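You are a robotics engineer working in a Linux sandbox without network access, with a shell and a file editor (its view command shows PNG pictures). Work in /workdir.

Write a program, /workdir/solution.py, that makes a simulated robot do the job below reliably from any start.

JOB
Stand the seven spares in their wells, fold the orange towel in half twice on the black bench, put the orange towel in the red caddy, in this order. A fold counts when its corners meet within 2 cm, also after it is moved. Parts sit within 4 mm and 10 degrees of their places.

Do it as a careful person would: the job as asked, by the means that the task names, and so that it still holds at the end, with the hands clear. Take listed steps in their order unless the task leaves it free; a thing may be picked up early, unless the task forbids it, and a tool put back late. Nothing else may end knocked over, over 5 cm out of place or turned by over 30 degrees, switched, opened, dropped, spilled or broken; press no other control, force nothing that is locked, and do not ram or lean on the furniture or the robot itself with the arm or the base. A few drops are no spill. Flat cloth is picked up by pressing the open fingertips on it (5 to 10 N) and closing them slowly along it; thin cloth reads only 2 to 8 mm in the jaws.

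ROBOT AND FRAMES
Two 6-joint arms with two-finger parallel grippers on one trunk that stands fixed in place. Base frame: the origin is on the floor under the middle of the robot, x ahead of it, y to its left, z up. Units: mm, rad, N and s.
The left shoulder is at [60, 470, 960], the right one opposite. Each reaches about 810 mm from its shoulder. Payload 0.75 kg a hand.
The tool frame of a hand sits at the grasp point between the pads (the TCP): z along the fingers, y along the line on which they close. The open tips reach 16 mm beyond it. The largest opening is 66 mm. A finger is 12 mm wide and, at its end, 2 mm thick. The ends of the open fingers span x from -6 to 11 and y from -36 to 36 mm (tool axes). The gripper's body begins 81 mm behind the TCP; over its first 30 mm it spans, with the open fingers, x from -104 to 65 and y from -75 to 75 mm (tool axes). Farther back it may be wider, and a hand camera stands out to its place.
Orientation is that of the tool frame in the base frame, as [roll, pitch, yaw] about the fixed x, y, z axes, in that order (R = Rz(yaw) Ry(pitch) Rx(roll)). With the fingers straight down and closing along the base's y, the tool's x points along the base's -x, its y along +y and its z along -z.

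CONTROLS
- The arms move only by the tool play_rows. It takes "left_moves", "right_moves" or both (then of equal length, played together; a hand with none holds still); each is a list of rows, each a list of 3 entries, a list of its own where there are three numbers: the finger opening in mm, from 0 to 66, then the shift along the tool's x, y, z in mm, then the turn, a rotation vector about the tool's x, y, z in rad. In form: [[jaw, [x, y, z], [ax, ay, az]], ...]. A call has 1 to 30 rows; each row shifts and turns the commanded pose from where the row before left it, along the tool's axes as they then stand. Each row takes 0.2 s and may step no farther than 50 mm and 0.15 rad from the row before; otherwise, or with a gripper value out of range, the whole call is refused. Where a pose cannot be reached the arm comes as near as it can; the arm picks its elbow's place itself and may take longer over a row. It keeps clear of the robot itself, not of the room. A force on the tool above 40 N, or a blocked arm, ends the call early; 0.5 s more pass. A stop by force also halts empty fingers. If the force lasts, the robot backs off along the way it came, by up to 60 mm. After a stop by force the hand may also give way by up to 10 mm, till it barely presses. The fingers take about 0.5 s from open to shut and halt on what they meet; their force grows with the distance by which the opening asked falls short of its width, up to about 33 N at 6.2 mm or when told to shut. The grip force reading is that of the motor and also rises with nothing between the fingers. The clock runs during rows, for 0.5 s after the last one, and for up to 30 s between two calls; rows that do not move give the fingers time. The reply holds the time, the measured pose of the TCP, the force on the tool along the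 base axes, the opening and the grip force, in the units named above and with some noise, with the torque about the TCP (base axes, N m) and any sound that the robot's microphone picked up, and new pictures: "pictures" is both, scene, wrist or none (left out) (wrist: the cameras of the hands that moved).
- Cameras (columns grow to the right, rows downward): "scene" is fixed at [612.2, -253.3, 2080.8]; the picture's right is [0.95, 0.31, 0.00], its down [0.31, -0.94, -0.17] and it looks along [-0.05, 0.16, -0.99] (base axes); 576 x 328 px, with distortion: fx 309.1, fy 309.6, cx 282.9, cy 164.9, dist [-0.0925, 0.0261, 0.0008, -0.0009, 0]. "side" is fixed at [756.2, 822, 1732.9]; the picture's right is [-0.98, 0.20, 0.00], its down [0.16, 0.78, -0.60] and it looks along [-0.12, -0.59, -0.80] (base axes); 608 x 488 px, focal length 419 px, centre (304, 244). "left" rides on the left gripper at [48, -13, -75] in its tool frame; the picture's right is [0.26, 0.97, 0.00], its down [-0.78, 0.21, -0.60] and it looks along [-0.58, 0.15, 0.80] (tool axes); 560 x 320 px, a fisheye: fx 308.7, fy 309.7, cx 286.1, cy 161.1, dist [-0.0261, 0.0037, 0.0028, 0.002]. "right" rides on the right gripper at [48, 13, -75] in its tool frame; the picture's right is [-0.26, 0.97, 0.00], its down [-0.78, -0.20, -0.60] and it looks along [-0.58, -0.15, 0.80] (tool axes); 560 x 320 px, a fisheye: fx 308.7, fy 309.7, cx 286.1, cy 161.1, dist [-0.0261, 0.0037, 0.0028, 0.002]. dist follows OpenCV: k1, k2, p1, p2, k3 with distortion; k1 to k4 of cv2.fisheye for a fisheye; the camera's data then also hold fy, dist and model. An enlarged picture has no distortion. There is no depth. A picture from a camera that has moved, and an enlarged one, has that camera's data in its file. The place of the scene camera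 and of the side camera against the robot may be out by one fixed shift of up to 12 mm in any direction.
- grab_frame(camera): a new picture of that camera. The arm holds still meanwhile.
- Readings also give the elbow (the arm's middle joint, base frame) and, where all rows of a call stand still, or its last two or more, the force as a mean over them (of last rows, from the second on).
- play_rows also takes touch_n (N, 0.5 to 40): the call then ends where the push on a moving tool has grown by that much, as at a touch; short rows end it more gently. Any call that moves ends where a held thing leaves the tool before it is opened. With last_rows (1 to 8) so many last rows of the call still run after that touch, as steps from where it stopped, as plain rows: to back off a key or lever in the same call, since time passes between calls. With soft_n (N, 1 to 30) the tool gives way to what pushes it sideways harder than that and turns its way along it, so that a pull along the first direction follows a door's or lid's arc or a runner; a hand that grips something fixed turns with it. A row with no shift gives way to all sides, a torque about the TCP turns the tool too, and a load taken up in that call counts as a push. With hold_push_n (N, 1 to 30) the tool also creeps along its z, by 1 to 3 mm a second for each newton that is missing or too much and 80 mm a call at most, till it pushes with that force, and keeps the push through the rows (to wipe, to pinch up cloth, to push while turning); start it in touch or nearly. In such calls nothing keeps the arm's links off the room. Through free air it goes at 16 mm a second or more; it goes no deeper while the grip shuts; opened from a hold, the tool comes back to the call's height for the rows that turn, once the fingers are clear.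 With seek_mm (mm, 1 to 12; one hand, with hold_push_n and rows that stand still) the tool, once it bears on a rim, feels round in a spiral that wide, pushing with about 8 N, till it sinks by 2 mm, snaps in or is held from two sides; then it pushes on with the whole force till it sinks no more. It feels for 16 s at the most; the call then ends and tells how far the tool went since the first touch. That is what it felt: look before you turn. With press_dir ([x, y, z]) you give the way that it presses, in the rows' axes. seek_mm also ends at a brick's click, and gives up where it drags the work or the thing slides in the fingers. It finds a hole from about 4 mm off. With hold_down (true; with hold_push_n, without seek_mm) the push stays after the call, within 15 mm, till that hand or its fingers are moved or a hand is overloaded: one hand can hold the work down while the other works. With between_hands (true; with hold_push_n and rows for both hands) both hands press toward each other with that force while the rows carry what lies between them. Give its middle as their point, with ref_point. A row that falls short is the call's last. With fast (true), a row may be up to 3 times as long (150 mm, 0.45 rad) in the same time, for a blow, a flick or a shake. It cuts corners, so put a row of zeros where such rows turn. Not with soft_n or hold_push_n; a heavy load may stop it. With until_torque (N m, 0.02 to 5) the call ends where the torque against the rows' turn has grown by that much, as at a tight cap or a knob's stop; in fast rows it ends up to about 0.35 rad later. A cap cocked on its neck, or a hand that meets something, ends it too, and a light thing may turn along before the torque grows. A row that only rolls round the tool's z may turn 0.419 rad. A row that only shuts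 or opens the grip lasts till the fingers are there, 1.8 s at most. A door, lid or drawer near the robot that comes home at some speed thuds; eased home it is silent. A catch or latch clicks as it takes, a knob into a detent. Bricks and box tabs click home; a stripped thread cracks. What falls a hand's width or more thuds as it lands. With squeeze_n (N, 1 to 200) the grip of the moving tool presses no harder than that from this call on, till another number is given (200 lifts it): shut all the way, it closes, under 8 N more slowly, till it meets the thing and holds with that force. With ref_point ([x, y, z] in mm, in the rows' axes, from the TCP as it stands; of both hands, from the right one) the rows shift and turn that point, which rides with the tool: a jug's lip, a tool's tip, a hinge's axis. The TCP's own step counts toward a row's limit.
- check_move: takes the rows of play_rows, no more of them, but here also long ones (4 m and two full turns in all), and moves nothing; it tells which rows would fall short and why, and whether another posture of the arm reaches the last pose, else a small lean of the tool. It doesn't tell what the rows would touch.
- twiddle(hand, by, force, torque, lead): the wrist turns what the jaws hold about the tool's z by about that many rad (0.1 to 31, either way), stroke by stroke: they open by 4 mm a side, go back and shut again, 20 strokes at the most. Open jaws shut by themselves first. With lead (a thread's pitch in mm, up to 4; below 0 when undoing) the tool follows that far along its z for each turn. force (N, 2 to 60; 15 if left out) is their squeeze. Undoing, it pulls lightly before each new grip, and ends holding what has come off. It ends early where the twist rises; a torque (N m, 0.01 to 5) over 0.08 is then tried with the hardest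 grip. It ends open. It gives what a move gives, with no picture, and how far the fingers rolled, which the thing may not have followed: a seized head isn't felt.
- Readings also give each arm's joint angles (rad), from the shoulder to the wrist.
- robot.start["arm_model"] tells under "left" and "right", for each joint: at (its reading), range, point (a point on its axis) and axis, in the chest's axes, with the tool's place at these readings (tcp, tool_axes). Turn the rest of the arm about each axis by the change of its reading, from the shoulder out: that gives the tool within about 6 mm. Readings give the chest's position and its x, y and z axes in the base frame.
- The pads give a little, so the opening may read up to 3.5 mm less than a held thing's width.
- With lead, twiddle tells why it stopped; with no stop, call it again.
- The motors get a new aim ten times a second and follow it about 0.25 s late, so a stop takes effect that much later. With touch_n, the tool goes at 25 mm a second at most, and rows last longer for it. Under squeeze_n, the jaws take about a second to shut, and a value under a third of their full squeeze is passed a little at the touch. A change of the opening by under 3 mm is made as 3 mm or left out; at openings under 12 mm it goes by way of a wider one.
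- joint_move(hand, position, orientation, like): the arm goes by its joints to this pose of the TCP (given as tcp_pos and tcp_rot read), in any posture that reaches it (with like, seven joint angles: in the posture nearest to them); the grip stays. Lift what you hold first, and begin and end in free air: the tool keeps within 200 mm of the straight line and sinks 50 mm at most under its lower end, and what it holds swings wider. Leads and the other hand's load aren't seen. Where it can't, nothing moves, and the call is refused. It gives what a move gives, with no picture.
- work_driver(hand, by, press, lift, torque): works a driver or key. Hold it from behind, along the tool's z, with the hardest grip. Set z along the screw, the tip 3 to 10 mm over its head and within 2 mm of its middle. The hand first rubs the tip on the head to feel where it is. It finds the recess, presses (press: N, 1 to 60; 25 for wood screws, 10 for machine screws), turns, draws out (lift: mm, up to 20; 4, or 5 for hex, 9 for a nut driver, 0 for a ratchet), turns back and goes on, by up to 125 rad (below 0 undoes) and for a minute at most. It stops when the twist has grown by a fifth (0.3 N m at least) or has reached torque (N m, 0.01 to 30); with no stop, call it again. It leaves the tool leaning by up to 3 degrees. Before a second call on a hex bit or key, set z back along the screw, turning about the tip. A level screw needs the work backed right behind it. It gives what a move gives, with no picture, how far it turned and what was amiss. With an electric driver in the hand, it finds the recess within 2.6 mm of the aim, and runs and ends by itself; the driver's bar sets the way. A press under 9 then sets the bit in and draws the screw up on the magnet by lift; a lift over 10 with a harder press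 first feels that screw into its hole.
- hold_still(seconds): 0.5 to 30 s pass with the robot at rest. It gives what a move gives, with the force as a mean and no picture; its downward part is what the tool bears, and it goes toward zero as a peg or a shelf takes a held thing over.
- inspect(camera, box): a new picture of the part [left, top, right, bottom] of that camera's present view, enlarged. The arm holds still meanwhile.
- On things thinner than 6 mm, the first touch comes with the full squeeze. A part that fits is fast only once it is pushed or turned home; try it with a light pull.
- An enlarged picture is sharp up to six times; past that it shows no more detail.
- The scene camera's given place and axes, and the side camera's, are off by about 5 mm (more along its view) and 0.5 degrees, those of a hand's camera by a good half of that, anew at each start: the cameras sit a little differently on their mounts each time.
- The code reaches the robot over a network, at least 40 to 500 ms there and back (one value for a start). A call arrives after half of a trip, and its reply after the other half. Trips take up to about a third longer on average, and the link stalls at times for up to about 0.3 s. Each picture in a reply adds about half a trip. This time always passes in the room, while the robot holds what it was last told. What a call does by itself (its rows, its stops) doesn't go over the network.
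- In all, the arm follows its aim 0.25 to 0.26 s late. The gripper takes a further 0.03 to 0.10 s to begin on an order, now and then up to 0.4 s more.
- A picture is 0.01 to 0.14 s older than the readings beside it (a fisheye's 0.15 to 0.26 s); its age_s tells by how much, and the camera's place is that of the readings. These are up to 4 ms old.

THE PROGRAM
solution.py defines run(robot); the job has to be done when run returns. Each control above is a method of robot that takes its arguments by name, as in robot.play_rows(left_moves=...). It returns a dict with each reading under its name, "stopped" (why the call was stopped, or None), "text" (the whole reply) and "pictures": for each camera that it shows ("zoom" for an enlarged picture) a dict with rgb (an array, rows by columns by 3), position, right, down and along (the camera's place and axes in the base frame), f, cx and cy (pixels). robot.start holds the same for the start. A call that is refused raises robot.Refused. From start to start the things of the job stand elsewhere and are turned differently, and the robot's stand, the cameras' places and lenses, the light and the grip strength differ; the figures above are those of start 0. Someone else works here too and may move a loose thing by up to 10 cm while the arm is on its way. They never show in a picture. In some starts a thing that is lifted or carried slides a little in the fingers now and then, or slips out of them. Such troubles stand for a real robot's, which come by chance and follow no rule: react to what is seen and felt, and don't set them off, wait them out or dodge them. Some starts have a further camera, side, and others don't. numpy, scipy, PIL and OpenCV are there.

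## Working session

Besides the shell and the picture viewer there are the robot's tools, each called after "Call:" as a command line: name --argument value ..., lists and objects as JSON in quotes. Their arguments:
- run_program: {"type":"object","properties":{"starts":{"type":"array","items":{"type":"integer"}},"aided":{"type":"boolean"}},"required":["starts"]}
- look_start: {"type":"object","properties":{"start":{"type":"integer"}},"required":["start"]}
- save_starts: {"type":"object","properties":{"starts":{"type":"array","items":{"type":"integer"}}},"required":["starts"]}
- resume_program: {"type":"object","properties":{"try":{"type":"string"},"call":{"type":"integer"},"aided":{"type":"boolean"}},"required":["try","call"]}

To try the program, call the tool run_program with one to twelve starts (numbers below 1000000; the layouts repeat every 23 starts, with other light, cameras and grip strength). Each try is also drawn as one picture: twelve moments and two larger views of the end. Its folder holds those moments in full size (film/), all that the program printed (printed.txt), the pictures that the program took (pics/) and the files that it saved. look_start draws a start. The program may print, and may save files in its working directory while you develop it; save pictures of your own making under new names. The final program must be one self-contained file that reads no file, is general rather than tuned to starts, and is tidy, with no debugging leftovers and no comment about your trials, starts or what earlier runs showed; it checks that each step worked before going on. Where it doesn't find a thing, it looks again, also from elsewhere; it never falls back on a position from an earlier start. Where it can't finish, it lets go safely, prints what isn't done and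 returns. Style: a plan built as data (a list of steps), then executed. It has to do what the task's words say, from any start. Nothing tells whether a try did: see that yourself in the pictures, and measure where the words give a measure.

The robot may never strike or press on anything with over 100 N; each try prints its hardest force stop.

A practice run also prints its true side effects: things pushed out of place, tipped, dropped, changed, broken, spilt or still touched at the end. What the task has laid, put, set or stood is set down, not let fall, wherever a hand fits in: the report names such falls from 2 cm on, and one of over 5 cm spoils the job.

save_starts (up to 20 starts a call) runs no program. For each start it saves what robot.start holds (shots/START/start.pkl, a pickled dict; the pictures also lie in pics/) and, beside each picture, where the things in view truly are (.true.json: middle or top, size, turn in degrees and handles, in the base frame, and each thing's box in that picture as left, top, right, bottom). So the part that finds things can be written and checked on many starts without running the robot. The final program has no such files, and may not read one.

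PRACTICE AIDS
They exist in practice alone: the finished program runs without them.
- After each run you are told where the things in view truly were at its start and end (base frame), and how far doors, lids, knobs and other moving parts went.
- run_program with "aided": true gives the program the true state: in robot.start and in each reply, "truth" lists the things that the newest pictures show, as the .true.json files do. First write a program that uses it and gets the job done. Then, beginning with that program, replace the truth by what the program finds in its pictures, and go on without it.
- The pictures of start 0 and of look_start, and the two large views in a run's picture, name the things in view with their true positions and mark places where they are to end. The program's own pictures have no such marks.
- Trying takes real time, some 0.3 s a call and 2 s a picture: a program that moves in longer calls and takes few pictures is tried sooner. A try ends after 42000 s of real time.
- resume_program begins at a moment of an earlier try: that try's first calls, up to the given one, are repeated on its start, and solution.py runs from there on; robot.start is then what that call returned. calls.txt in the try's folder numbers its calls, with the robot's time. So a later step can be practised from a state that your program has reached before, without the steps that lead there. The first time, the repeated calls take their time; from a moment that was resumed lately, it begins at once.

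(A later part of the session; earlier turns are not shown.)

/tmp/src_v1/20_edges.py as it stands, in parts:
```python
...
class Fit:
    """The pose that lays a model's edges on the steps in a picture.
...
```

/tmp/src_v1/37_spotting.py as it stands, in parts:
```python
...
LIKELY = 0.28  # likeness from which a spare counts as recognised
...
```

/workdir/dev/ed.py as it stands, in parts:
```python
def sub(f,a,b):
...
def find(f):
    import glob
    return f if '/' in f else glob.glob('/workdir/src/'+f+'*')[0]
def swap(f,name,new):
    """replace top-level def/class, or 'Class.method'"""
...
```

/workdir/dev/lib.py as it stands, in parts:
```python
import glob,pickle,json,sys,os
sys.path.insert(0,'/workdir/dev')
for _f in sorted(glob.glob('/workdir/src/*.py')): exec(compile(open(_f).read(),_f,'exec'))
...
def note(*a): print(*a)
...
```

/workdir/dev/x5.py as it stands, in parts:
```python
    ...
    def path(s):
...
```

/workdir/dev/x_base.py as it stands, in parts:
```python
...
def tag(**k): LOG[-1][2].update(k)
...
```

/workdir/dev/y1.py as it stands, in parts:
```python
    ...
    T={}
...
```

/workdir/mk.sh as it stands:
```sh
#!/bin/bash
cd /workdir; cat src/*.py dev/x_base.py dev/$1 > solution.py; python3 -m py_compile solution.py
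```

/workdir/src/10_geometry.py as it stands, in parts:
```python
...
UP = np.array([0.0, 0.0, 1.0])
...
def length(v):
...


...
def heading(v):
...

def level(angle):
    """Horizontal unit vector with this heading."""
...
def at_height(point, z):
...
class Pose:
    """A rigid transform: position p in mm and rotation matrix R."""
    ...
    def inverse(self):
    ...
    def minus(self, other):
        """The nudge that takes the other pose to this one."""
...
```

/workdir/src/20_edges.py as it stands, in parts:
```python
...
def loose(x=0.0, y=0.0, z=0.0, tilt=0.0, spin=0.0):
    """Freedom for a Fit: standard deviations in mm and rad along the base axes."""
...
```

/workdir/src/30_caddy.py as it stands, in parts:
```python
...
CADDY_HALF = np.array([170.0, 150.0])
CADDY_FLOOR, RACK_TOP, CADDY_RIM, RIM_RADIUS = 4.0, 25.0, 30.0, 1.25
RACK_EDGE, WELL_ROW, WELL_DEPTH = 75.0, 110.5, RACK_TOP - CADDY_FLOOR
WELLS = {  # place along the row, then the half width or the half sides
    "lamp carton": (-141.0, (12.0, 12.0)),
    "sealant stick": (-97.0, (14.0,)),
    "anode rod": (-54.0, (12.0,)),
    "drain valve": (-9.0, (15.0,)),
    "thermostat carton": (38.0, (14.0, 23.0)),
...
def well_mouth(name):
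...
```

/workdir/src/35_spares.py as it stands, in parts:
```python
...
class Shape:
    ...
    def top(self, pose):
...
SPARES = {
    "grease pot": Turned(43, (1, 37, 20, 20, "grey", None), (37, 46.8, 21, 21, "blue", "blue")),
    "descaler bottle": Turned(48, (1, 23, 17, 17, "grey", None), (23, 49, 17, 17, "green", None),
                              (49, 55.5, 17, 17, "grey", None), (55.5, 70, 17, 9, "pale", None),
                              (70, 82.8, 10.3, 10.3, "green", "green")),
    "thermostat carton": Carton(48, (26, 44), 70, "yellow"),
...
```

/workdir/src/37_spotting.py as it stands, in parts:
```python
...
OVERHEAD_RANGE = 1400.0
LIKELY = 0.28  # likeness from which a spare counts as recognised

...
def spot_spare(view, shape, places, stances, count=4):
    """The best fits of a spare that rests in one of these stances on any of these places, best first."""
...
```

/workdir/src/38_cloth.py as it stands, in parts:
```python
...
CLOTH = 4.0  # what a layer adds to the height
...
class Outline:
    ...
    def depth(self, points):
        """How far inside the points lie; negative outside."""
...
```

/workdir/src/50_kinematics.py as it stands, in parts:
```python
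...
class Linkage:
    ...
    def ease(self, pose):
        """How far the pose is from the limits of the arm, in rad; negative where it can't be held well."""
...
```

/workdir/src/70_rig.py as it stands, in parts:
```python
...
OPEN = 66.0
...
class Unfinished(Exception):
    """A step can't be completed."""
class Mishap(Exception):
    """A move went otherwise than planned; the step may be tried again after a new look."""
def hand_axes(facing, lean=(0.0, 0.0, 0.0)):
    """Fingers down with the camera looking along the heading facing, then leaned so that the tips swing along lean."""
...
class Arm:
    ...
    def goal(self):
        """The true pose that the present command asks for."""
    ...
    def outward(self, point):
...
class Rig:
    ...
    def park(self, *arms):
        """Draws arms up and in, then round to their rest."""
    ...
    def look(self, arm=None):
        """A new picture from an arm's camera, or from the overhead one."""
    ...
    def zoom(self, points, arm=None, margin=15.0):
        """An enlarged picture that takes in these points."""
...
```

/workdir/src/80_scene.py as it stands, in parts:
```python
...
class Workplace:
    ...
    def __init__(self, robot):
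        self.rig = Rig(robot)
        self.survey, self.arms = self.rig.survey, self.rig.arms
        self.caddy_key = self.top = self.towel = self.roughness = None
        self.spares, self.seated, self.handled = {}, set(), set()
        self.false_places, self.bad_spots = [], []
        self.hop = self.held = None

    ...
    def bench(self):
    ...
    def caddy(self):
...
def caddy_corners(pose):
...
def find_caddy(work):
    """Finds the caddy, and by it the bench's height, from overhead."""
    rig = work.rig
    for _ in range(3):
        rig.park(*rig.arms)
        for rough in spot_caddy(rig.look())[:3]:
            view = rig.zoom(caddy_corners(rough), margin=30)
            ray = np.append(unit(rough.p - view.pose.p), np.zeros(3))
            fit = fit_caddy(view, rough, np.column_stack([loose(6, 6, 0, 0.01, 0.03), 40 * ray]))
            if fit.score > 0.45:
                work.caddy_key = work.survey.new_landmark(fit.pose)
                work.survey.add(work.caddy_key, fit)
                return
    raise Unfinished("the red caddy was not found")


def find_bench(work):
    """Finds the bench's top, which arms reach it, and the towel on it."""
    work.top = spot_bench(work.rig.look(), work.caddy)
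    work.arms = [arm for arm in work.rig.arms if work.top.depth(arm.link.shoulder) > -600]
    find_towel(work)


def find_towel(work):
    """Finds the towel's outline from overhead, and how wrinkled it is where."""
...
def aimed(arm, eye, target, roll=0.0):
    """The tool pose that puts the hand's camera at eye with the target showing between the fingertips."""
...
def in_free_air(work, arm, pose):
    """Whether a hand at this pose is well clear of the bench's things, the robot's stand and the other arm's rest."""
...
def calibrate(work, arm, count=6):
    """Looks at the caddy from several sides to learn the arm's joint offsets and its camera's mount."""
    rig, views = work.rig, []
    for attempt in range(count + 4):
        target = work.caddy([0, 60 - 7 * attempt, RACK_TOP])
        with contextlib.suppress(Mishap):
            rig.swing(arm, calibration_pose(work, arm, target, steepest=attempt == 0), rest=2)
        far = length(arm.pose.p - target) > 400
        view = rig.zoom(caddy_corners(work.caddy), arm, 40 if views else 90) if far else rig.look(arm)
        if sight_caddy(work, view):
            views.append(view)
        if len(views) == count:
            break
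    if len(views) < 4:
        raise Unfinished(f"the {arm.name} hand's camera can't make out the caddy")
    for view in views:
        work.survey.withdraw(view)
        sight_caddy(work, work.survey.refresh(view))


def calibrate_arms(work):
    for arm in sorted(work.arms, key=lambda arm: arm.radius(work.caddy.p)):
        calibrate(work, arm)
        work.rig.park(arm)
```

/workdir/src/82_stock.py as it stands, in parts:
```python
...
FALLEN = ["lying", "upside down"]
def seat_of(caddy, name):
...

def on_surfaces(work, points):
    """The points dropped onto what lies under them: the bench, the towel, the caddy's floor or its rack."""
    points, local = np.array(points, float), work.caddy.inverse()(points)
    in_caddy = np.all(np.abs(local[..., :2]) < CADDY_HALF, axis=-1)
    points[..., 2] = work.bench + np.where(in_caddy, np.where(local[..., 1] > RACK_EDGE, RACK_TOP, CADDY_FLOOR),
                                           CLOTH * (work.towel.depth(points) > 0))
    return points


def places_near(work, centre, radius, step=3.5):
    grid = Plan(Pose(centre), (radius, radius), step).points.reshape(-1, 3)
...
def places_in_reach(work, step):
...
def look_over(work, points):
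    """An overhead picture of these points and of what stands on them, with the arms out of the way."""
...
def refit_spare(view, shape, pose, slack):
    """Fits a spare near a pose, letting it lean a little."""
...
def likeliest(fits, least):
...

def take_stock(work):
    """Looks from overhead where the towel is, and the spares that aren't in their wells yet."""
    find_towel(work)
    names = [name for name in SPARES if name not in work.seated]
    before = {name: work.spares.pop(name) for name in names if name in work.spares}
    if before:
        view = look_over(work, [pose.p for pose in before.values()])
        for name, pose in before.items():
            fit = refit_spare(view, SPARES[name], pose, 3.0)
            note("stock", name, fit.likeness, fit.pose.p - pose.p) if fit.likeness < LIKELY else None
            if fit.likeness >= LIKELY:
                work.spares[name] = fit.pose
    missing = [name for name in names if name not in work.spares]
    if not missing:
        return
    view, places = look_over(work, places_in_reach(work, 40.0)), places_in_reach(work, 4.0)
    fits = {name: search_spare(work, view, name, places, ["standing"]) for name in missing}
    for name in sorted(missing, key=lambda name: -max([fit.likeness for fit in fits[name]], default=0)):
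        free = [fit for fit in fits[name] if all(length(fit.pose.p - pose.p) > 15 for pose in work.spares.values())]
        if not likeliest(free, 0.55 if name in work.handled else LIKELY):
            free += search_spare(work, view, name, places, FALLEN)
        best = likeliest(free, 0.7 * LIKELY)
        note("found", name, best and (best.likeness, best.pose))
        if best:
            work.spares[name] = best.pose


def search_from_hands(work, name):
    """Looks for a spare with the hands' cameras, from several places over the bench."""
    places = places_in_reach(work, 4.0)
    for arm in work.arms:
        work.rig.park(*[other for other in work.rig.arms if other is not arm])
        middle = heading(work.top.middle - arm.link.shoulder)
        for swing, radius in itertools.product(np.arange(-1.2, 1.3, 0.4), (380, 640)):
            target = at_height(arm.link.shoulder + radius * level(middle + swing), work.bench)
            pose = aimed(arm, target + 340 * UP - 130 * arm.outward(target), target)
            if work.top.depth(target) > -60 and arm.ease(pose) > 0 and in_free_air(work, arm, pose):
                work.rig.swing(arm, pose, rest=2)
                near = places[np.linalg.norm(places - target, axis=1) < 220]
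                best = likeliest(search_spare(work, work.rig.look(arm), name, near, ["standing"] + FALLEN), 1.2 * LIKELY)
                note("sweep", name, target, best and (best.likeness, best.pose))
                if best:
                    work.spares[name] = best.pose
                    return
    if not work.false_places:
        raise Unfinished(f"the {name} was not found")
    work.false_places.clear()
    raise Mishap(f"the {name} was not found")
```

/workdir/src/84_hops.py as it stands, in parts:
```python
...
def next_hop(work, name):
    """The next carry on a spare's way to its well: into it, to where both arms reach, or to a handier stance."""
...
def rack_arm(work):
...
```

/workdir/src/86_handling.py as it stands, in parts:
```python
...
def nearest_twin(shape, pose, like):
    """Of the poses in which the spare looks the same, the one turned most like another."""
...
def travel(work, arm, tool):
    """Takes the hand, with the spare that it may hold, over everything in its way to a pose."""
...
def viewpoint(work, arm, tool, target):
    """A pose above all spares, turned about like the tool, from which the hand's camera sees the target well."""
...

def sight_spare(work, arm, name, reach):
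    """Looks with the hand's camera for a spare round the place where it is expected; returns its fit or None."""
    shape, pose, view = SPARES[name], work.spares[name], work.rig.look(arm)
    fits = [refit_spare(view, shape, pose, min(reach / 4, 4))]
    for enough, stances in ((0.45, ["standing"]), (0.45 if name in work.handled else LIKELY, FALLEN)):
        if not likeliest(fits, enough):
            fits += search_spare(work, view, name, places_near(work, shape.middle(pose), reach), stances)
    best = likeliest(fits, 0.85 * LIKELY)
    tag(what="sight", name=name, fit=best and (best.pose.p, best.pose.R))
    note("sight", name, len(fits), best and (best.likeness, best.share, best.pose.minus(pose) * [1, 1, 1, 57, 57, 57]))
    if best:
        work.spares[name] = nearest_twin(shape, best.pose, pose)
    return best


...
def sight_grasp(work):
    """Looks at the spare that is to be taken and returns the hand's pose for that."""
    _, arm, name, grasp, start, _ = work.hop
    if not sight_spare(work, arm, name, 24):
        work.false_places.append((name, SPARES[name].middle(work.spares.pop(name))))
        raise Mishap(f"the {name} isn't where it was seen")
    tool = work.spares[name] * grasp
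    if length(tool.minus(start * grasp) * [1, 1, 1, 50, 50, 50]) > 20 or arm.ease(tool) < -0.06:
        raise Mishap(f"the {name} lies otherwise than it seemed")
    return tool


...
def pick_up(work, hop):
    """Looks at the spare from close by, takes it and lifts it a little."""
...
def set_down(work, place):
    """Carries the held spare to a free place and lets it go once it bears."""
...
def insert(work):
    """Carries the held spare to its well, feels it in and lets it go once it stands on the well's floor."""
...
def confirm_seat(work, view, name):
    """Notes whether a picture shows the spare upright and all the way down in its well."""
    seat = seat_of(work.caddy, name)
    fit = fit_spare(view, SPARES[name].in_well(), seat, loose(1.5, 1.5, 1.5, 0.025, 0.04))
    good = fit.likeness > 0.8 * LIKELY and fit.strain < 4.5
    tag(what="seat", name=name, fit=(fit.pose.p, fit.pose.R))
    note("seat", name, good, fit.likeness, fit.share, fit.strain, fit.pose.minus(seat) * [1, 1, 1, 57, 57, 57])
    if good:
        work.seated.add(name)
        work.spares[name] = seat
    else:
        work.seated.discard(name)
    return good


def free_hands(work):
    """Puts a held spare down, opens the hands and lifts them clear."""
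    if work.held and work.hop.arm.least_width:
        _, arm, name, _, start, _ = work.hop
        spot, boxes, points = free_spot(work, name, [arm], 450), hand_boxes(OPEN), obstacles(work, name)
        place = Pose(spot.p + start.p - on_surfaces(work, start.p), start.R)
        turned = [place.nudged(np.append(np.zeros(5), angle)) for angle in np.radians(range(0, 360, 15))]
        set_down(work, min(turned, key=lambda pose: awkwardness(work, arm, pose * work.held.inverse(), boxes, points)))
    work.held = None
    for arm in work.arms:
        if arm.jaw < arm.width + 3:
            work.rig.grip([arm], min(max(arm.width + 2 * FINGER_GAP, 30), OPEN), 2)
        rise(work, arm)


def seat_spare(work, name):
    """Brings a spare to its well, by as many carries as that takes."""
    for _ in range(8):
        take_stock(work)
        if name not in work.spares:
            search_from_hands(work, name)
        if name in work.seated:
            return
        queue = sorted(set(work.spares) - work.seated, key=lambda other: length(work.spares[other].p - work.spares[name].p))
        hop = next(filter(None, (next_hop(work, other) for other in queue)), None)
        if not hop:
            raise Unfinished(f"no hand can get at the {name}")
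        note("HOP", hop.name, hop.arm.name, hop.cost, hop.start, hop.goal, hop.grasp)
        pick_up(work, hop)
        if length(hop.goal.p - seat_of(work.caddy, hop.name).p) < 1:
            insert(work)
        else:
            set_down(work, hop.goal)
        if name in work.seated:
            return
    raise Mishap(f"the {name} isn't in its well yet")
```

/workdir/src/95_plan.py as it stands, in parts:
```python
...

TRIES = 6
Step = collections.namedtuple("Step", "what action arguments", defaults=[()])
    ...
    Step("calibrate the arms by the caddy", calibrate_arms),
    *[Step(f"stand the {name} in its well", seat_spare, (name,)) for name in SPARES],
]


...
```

View /workdir/start0/pics/000_scene.png

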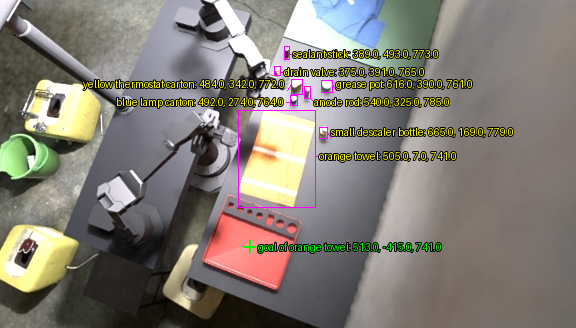

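View /workdir/start0/pics/000_side.png

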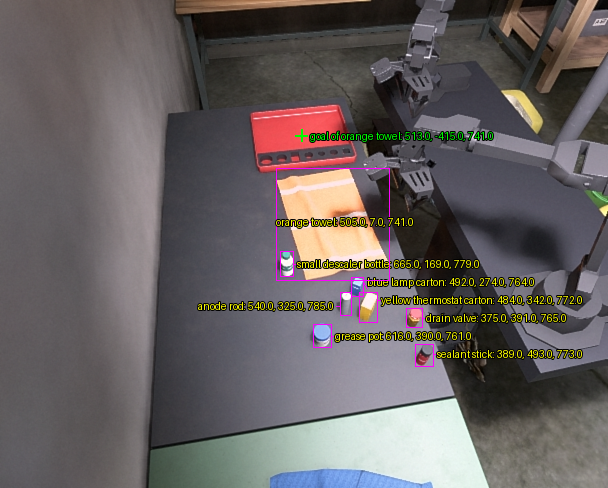

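```bash
cd /workdir/dev && cat > /tmp/e.py <<'EOF'
import sys; sys.path.insert(0,'/workdir/dev')
from ed import *
sub('37','LIKELY = 0.28  #','LIKELY = 0.2  #')
swap('82','on_surfaces','''
def on_surfaces(work, points):
    """The points dropped onto what lies under them: the bench, the towel, the caddy's floor or its rack."""
    points, local = np.array(points, float), work.caddy.inverse()(points)[..., :2]
    in_well = np.any([np.linalg.norm(local - well_mouth(name)[:2], axis=-1) < 6 for name in WELLS], axis=0)
    in_caddy = np.where((local[..., 1] > RACK_EDGE) & ~in_well, RACK_TOP, CADDY_FLOOR)
    points[..., 2] = work.bench + np.where(np.all(np.abs(local) < CADDY_HALF, axis=-1), in_caddy,
                                           CLOTH * (work.towel.depth(points) > 0))
    return points
''')
swap('82','search_spare','''
def search_spare(work, view, name, places):
    """Fits of a spare as it is expected and, unless that is plain, on these places; weighed by how likely they are."""
    shape, fits = SPARES[name], []
    if name in work.spares:
        fits.append(refit_spare(view, shape, work.spares[name], 4.0))
        fits[0].likeness *= 1.3
    for stances, odds in ((["standing"], 1.0), (FALLEN, 0.8 if name in work.handled else 0.6)):
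        if not likeliest(vacant(work, name, fits), 0.55 * odds):
            for fit in spot_spare(view, shape, places, stances, 4 + len(places) // 10000):
                misses = sum(other == name and length(shape.middle(fit.pose) - place) < 20 for other, place in work.misses)
                fit.likeness *= odds * 0.7 ** misses
                fits.append(fit)
    return fits


def vacant(work, name, fits):
    """Those fits of a spare that don't lie where another one is."""
    taken = [SPARES[other].middle(pose) for other, pose in work.spares.items() if other != name]
    return [fit for fit in fits if all(length((SPARES[name].middle(fit.pose) - place)[:2]) > 15 for place in taken)]


def recognise(work, view, name, places, least=LIKELY):
    """Notes where a picture shows a spare, and returns its fit or None."""
    best = likeliest(vacant(work, name, search_spare(work, view, name, places)), least)
    if best:
        work.spares[name] = nearest_twin(SPARES[name], best.pose, work.spares.get(name, best.pose))
    return best


def give_up_place(work, name, why):
    """Stops believing that a spare is where it was seen."""
    work.misses.append((name, SPARES[name].middle(work.spares.pop(name))))
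    raise Mishap(why)
''')
swap('82','take_stock','''
def take_stock(work):
    """Looks from overhead where the caddy and the towel are, and the spares that aren't in their wells yet."""
    check_caddy(work)
    find_towel(work)
    work.spares.update({name: seat_of(work.caddy, name) for name in work.seated})
    expected = {name: SPARES[name].middle(pose) for name, pose in work.spares.items() if name not in work.seated}
    if expected:
        view = look_over(work, on_surfaces(work, list(expected.values())))
        for name, place in expected.items():
            fit = recognise(work, view, name, places_near(work, place, 15))
            note("stock", name, fit and fit.likeness) if not fit or fit.likeness < 0.35 else None
            if not fit:
                del work.spares[name]
    missing = [name for name in SPARES if name not in work.spares]
    if missing:
        view, places = look_over(work, places_in_reach(work, 40.0)), places_in_reach(work, 4.0)
        fits = {name: search_spare(work, view, name, places) for name in missing}
        for name in sorted(missing, key=lambda name: -max([fit.likeness for fit in fits[name]], default=0)):
            best = likeliest(vacant(work, name, fits[name]), 0.8 * LIKELY)
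            note("found", name, best and (best.likeness, best.pose))
            if best:
                work.spares[name] = best.pose
''')
swap('82','search_from_hands','''
def search_from_hands(work, name):
    """Looks for a spare with the hands' cameras, from several places over the bench."""
    places = places_in_reach(work, 4.0)
    for arm in work.arms:
        work.rig.park(*[other for other in work.rig.arms if other is not arm])
        middle = heading(work.top.middle - arm.link.shoulder)
        for swing, radius in itertools.product(np.arange(-1.2, 1.3, 0.4), (380, 640)):
            target = at_height(arm.link.shoulder + radius * level(middle + swing), work.bench)
            pose = aimed(arm, target + 340 * UP - 130 * arm.outward(target), target)
            if work.top.depth(target) > -60 and arm.ease(pose) > 0 and in_free_air(work, arm, pose):
                work.rig.swing(arm, pose, rest=2)
                near = places[np.linalg.norm(places - target, axis=1) < 220]
                best = recognise(work, work.rig.look(arm), name, near, 1.4 * LIKELY)
                note("sweep", name, target, best and (best.likeness, best.pose))
                if best:
                    return
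    work.misses.clear()
    raise Mishap(f"the {name} was not found")
''')
sub('80','self.false_places, self.bad_spots','self.misses, self.bad_spots')
sub('80','''def find_bench(work):''','''def check_caddy(work):
    """Looks from overhead whether the caddy is still in its place, and finds it anew if not."""
    work.rig.park(*work.rig.arms)
    fit = Fit(work.rig.zoom(caddy_corners(work.caddy), margin=30), caddy_edges, work.caddy, loose(3, 3, spin=0.01))
    if fit.score < 0.25 or fit.strain > 1.5:
        note("caddy moved", fit.score, fit.strain)
        find_caddy(work)


def find_bench(work):''')
sub('80','''            if fit.score > 0.45:
                work.caddy_key''','''            if fit.score > 0.45 - 0.02 * len(work.seated):
                work.caddy_key''')
sub('80','''        raise Unfinished(f"the {arm.name} hand's camera can't make out the caddy")''','''        raise Mishap(f"the {arm.name} hand's camera can't make out the caddy")''')
sub('80','''def calibrate_arms(work):
''','''def calibrate_arms(work):
    check_caddy(work)
''')
swap('86','sight_spare','''
def sight_spare(work, arm, name, reach):
    """Looks with the hand's camera for a spare round the place where it is expected; returns its fit or None."""
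    pose = work.spares[name]
    best = recognise(work, work.rig.look(arm), name, places_near(work, SPARES[name].middle(work.spares[name]), reach))
    tag(what="sight", name=name, fit=best and (best.pose.p, best.pose.R))
    note("sight", name, best and (best.likeness, best.share, work.spares[name].minus(pose) * [1, 1, 1, 57, 57, 57]))
    return best
''')
sub('86','''        work.false_places.append((name, SPARES[name].middle(work.spares.pop(name))))
        raise Mishap(f"the {name} isn't where it was seen")''','''        give_up_place(work, name, f"the {name} isn't where it was seen")''')
sub('86','fit.likeness > 0.8 * LIKELY and fit.strain < 4.5','fit.likeness > LIKELY and fit.strain < 4.5')
sub('86','''def free_hands(work):''','''def inspect_seat(work, name):
    """Looks from close by whether a spare stands in its well."""
    arm, target = rack_arm(work), SPARES[name].middle(seat_of(work.caddy, name))
    arm.jaw = OPEN
    travel(work, arm, viewpoint(work, arm, Pose(R=hand_axes(heading(arm.outward(target)) + 0.8)), target))
    return confirm_seat(work, work.rig.look(arm), name)


def free_hands(work):''')
swap('86','seat_spare','''
def seat_spare(work, name):
    """Brings a spare to its well, by as many carries as that takes; a neighbour that is in the way goes first."""
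    for _ in range(8):
        if name in work.seated:
            return
        take_stock(work)
        seat = seat_of(work.caddy, name)
        if name in work.handled and length(work.spares.get(name, seat).p - seat.p) < 30 and inspect_seat(work, name):
            return
        if name not in work.spares:
            search_from_hands(work, name)
        apart = {other: length(pose.p - work.spares[name].p) for other, pose in work.spares.items()}
        queue = [other for other in sorted(apart, key=apart.get) if apart[other] < 150 and other not in work.seated]
        hop = next(filter(None, (next_hop(work, other) for other in queue)), None)
        if not hop:
            give_up_place(work, name, f"no hand can get at the {name}")
        note("HOP", hop.name, hop.arm.name, hop.cost, hop.start, hop.goal, hop.grasp)
        pick_up(work, hop)
        if length(hop.goal.p - seat_of(work.caddy, hop.name).p) < 1:
            insert(work)
        else:
            set_down(work, hop.goal)
    raise Mishap(f"the {name} isn't in its well yet")


def check_seats(work):
    """Looks at each well, and seats a spare again that doesn't stand in it."""
    check_caddy(work)
    for name in SPARES:
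        if not inspect_seat(work, name):
            seat_spare(work, name)
''')
sub('95','TRIES = 6','TRIES = 10')
sub('95','''for name in SPARES],
''','''for name in SPARES],
    Step("check that all spares stand in their wells", check_seats),
''')
EOF
python3 /tmp/e.py && cd /workdir && grep -n "false_places" src/*.py; ./mk.sh y1.py && cat dev/dry.py
```

```text
"""kinematic dry run of solution.py from a logged state: dry.py RUN START"""
import sys,os,runpy,copy
from lib import *
LG=load(sys.argv[1],sys.argv[2]); os.makedirs('/tmp/dry',exist_ok=True); os.chdir('/tmp/dry')
class Rb:
    class Refused(Exception): pass
    def __init__(s):
        src=LG[:2] if len(sys.argv)>3 else LG
        s.start=dict([o for n,k,o in src if 'left_tcp_pos' in o][-1]); s.pic=[o for n,k,o in src if n=='inspect'][-1]; s.d=dict(s.start); s.start['pictures']={}; s.d['pictures']={}
    def play_rows(s,**k):
        for h in('left','right'):
            T=rpose(s.d,h)
            for j,d,w in k.get(h+'_moves',[]):
                assert length(d)<=50 and length(w)<=.15,(d,w)
                T=T*Pose(d,turn(w)); s.d[h+'_width']=max(j,4)
            s.d[h+'_tcp_pos']=T.p; s.d[h+'_tcp_rot']=Rotation.from_matrix(T.R).as_euler('xyz')
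        s.d['stopped']=None; return dict(s.d)
    def inspect(s,**k): o=dict(s.pic); o['pictures']={c:dec(p) for c,p in o['pictures'].items()}; return o
runpy.run_path('/workdir/solution.py')['run'](Rb()); print(os.popen('grep pitch notes.txt').read())
```

```bash
cd /workdir/dev && cat > /tmp/e.py <<'EOF'
import sys; sys.path.insert(0,'/workdir/dev')
from ed import *
sub('86','''    arm.jaw = OPEN
    travel(work, arm, viewpoint(work, arm, Pose(R=hand_axes(heading(arm.outward(target)) + 0.8)), target))
''','''    arm.jaw, across_row = OPEN, heading(arm.outward(target) + 2 * work.caddy.R[:, 1])
    travel(work, arm, viewpoint(work, arm, Pose(R=hand_axes(across_row)), target))
''')
EOF
python3 /tmp/e.py && cd /workdir && ./mk.sh y1.py
```

```text
(no output)
```

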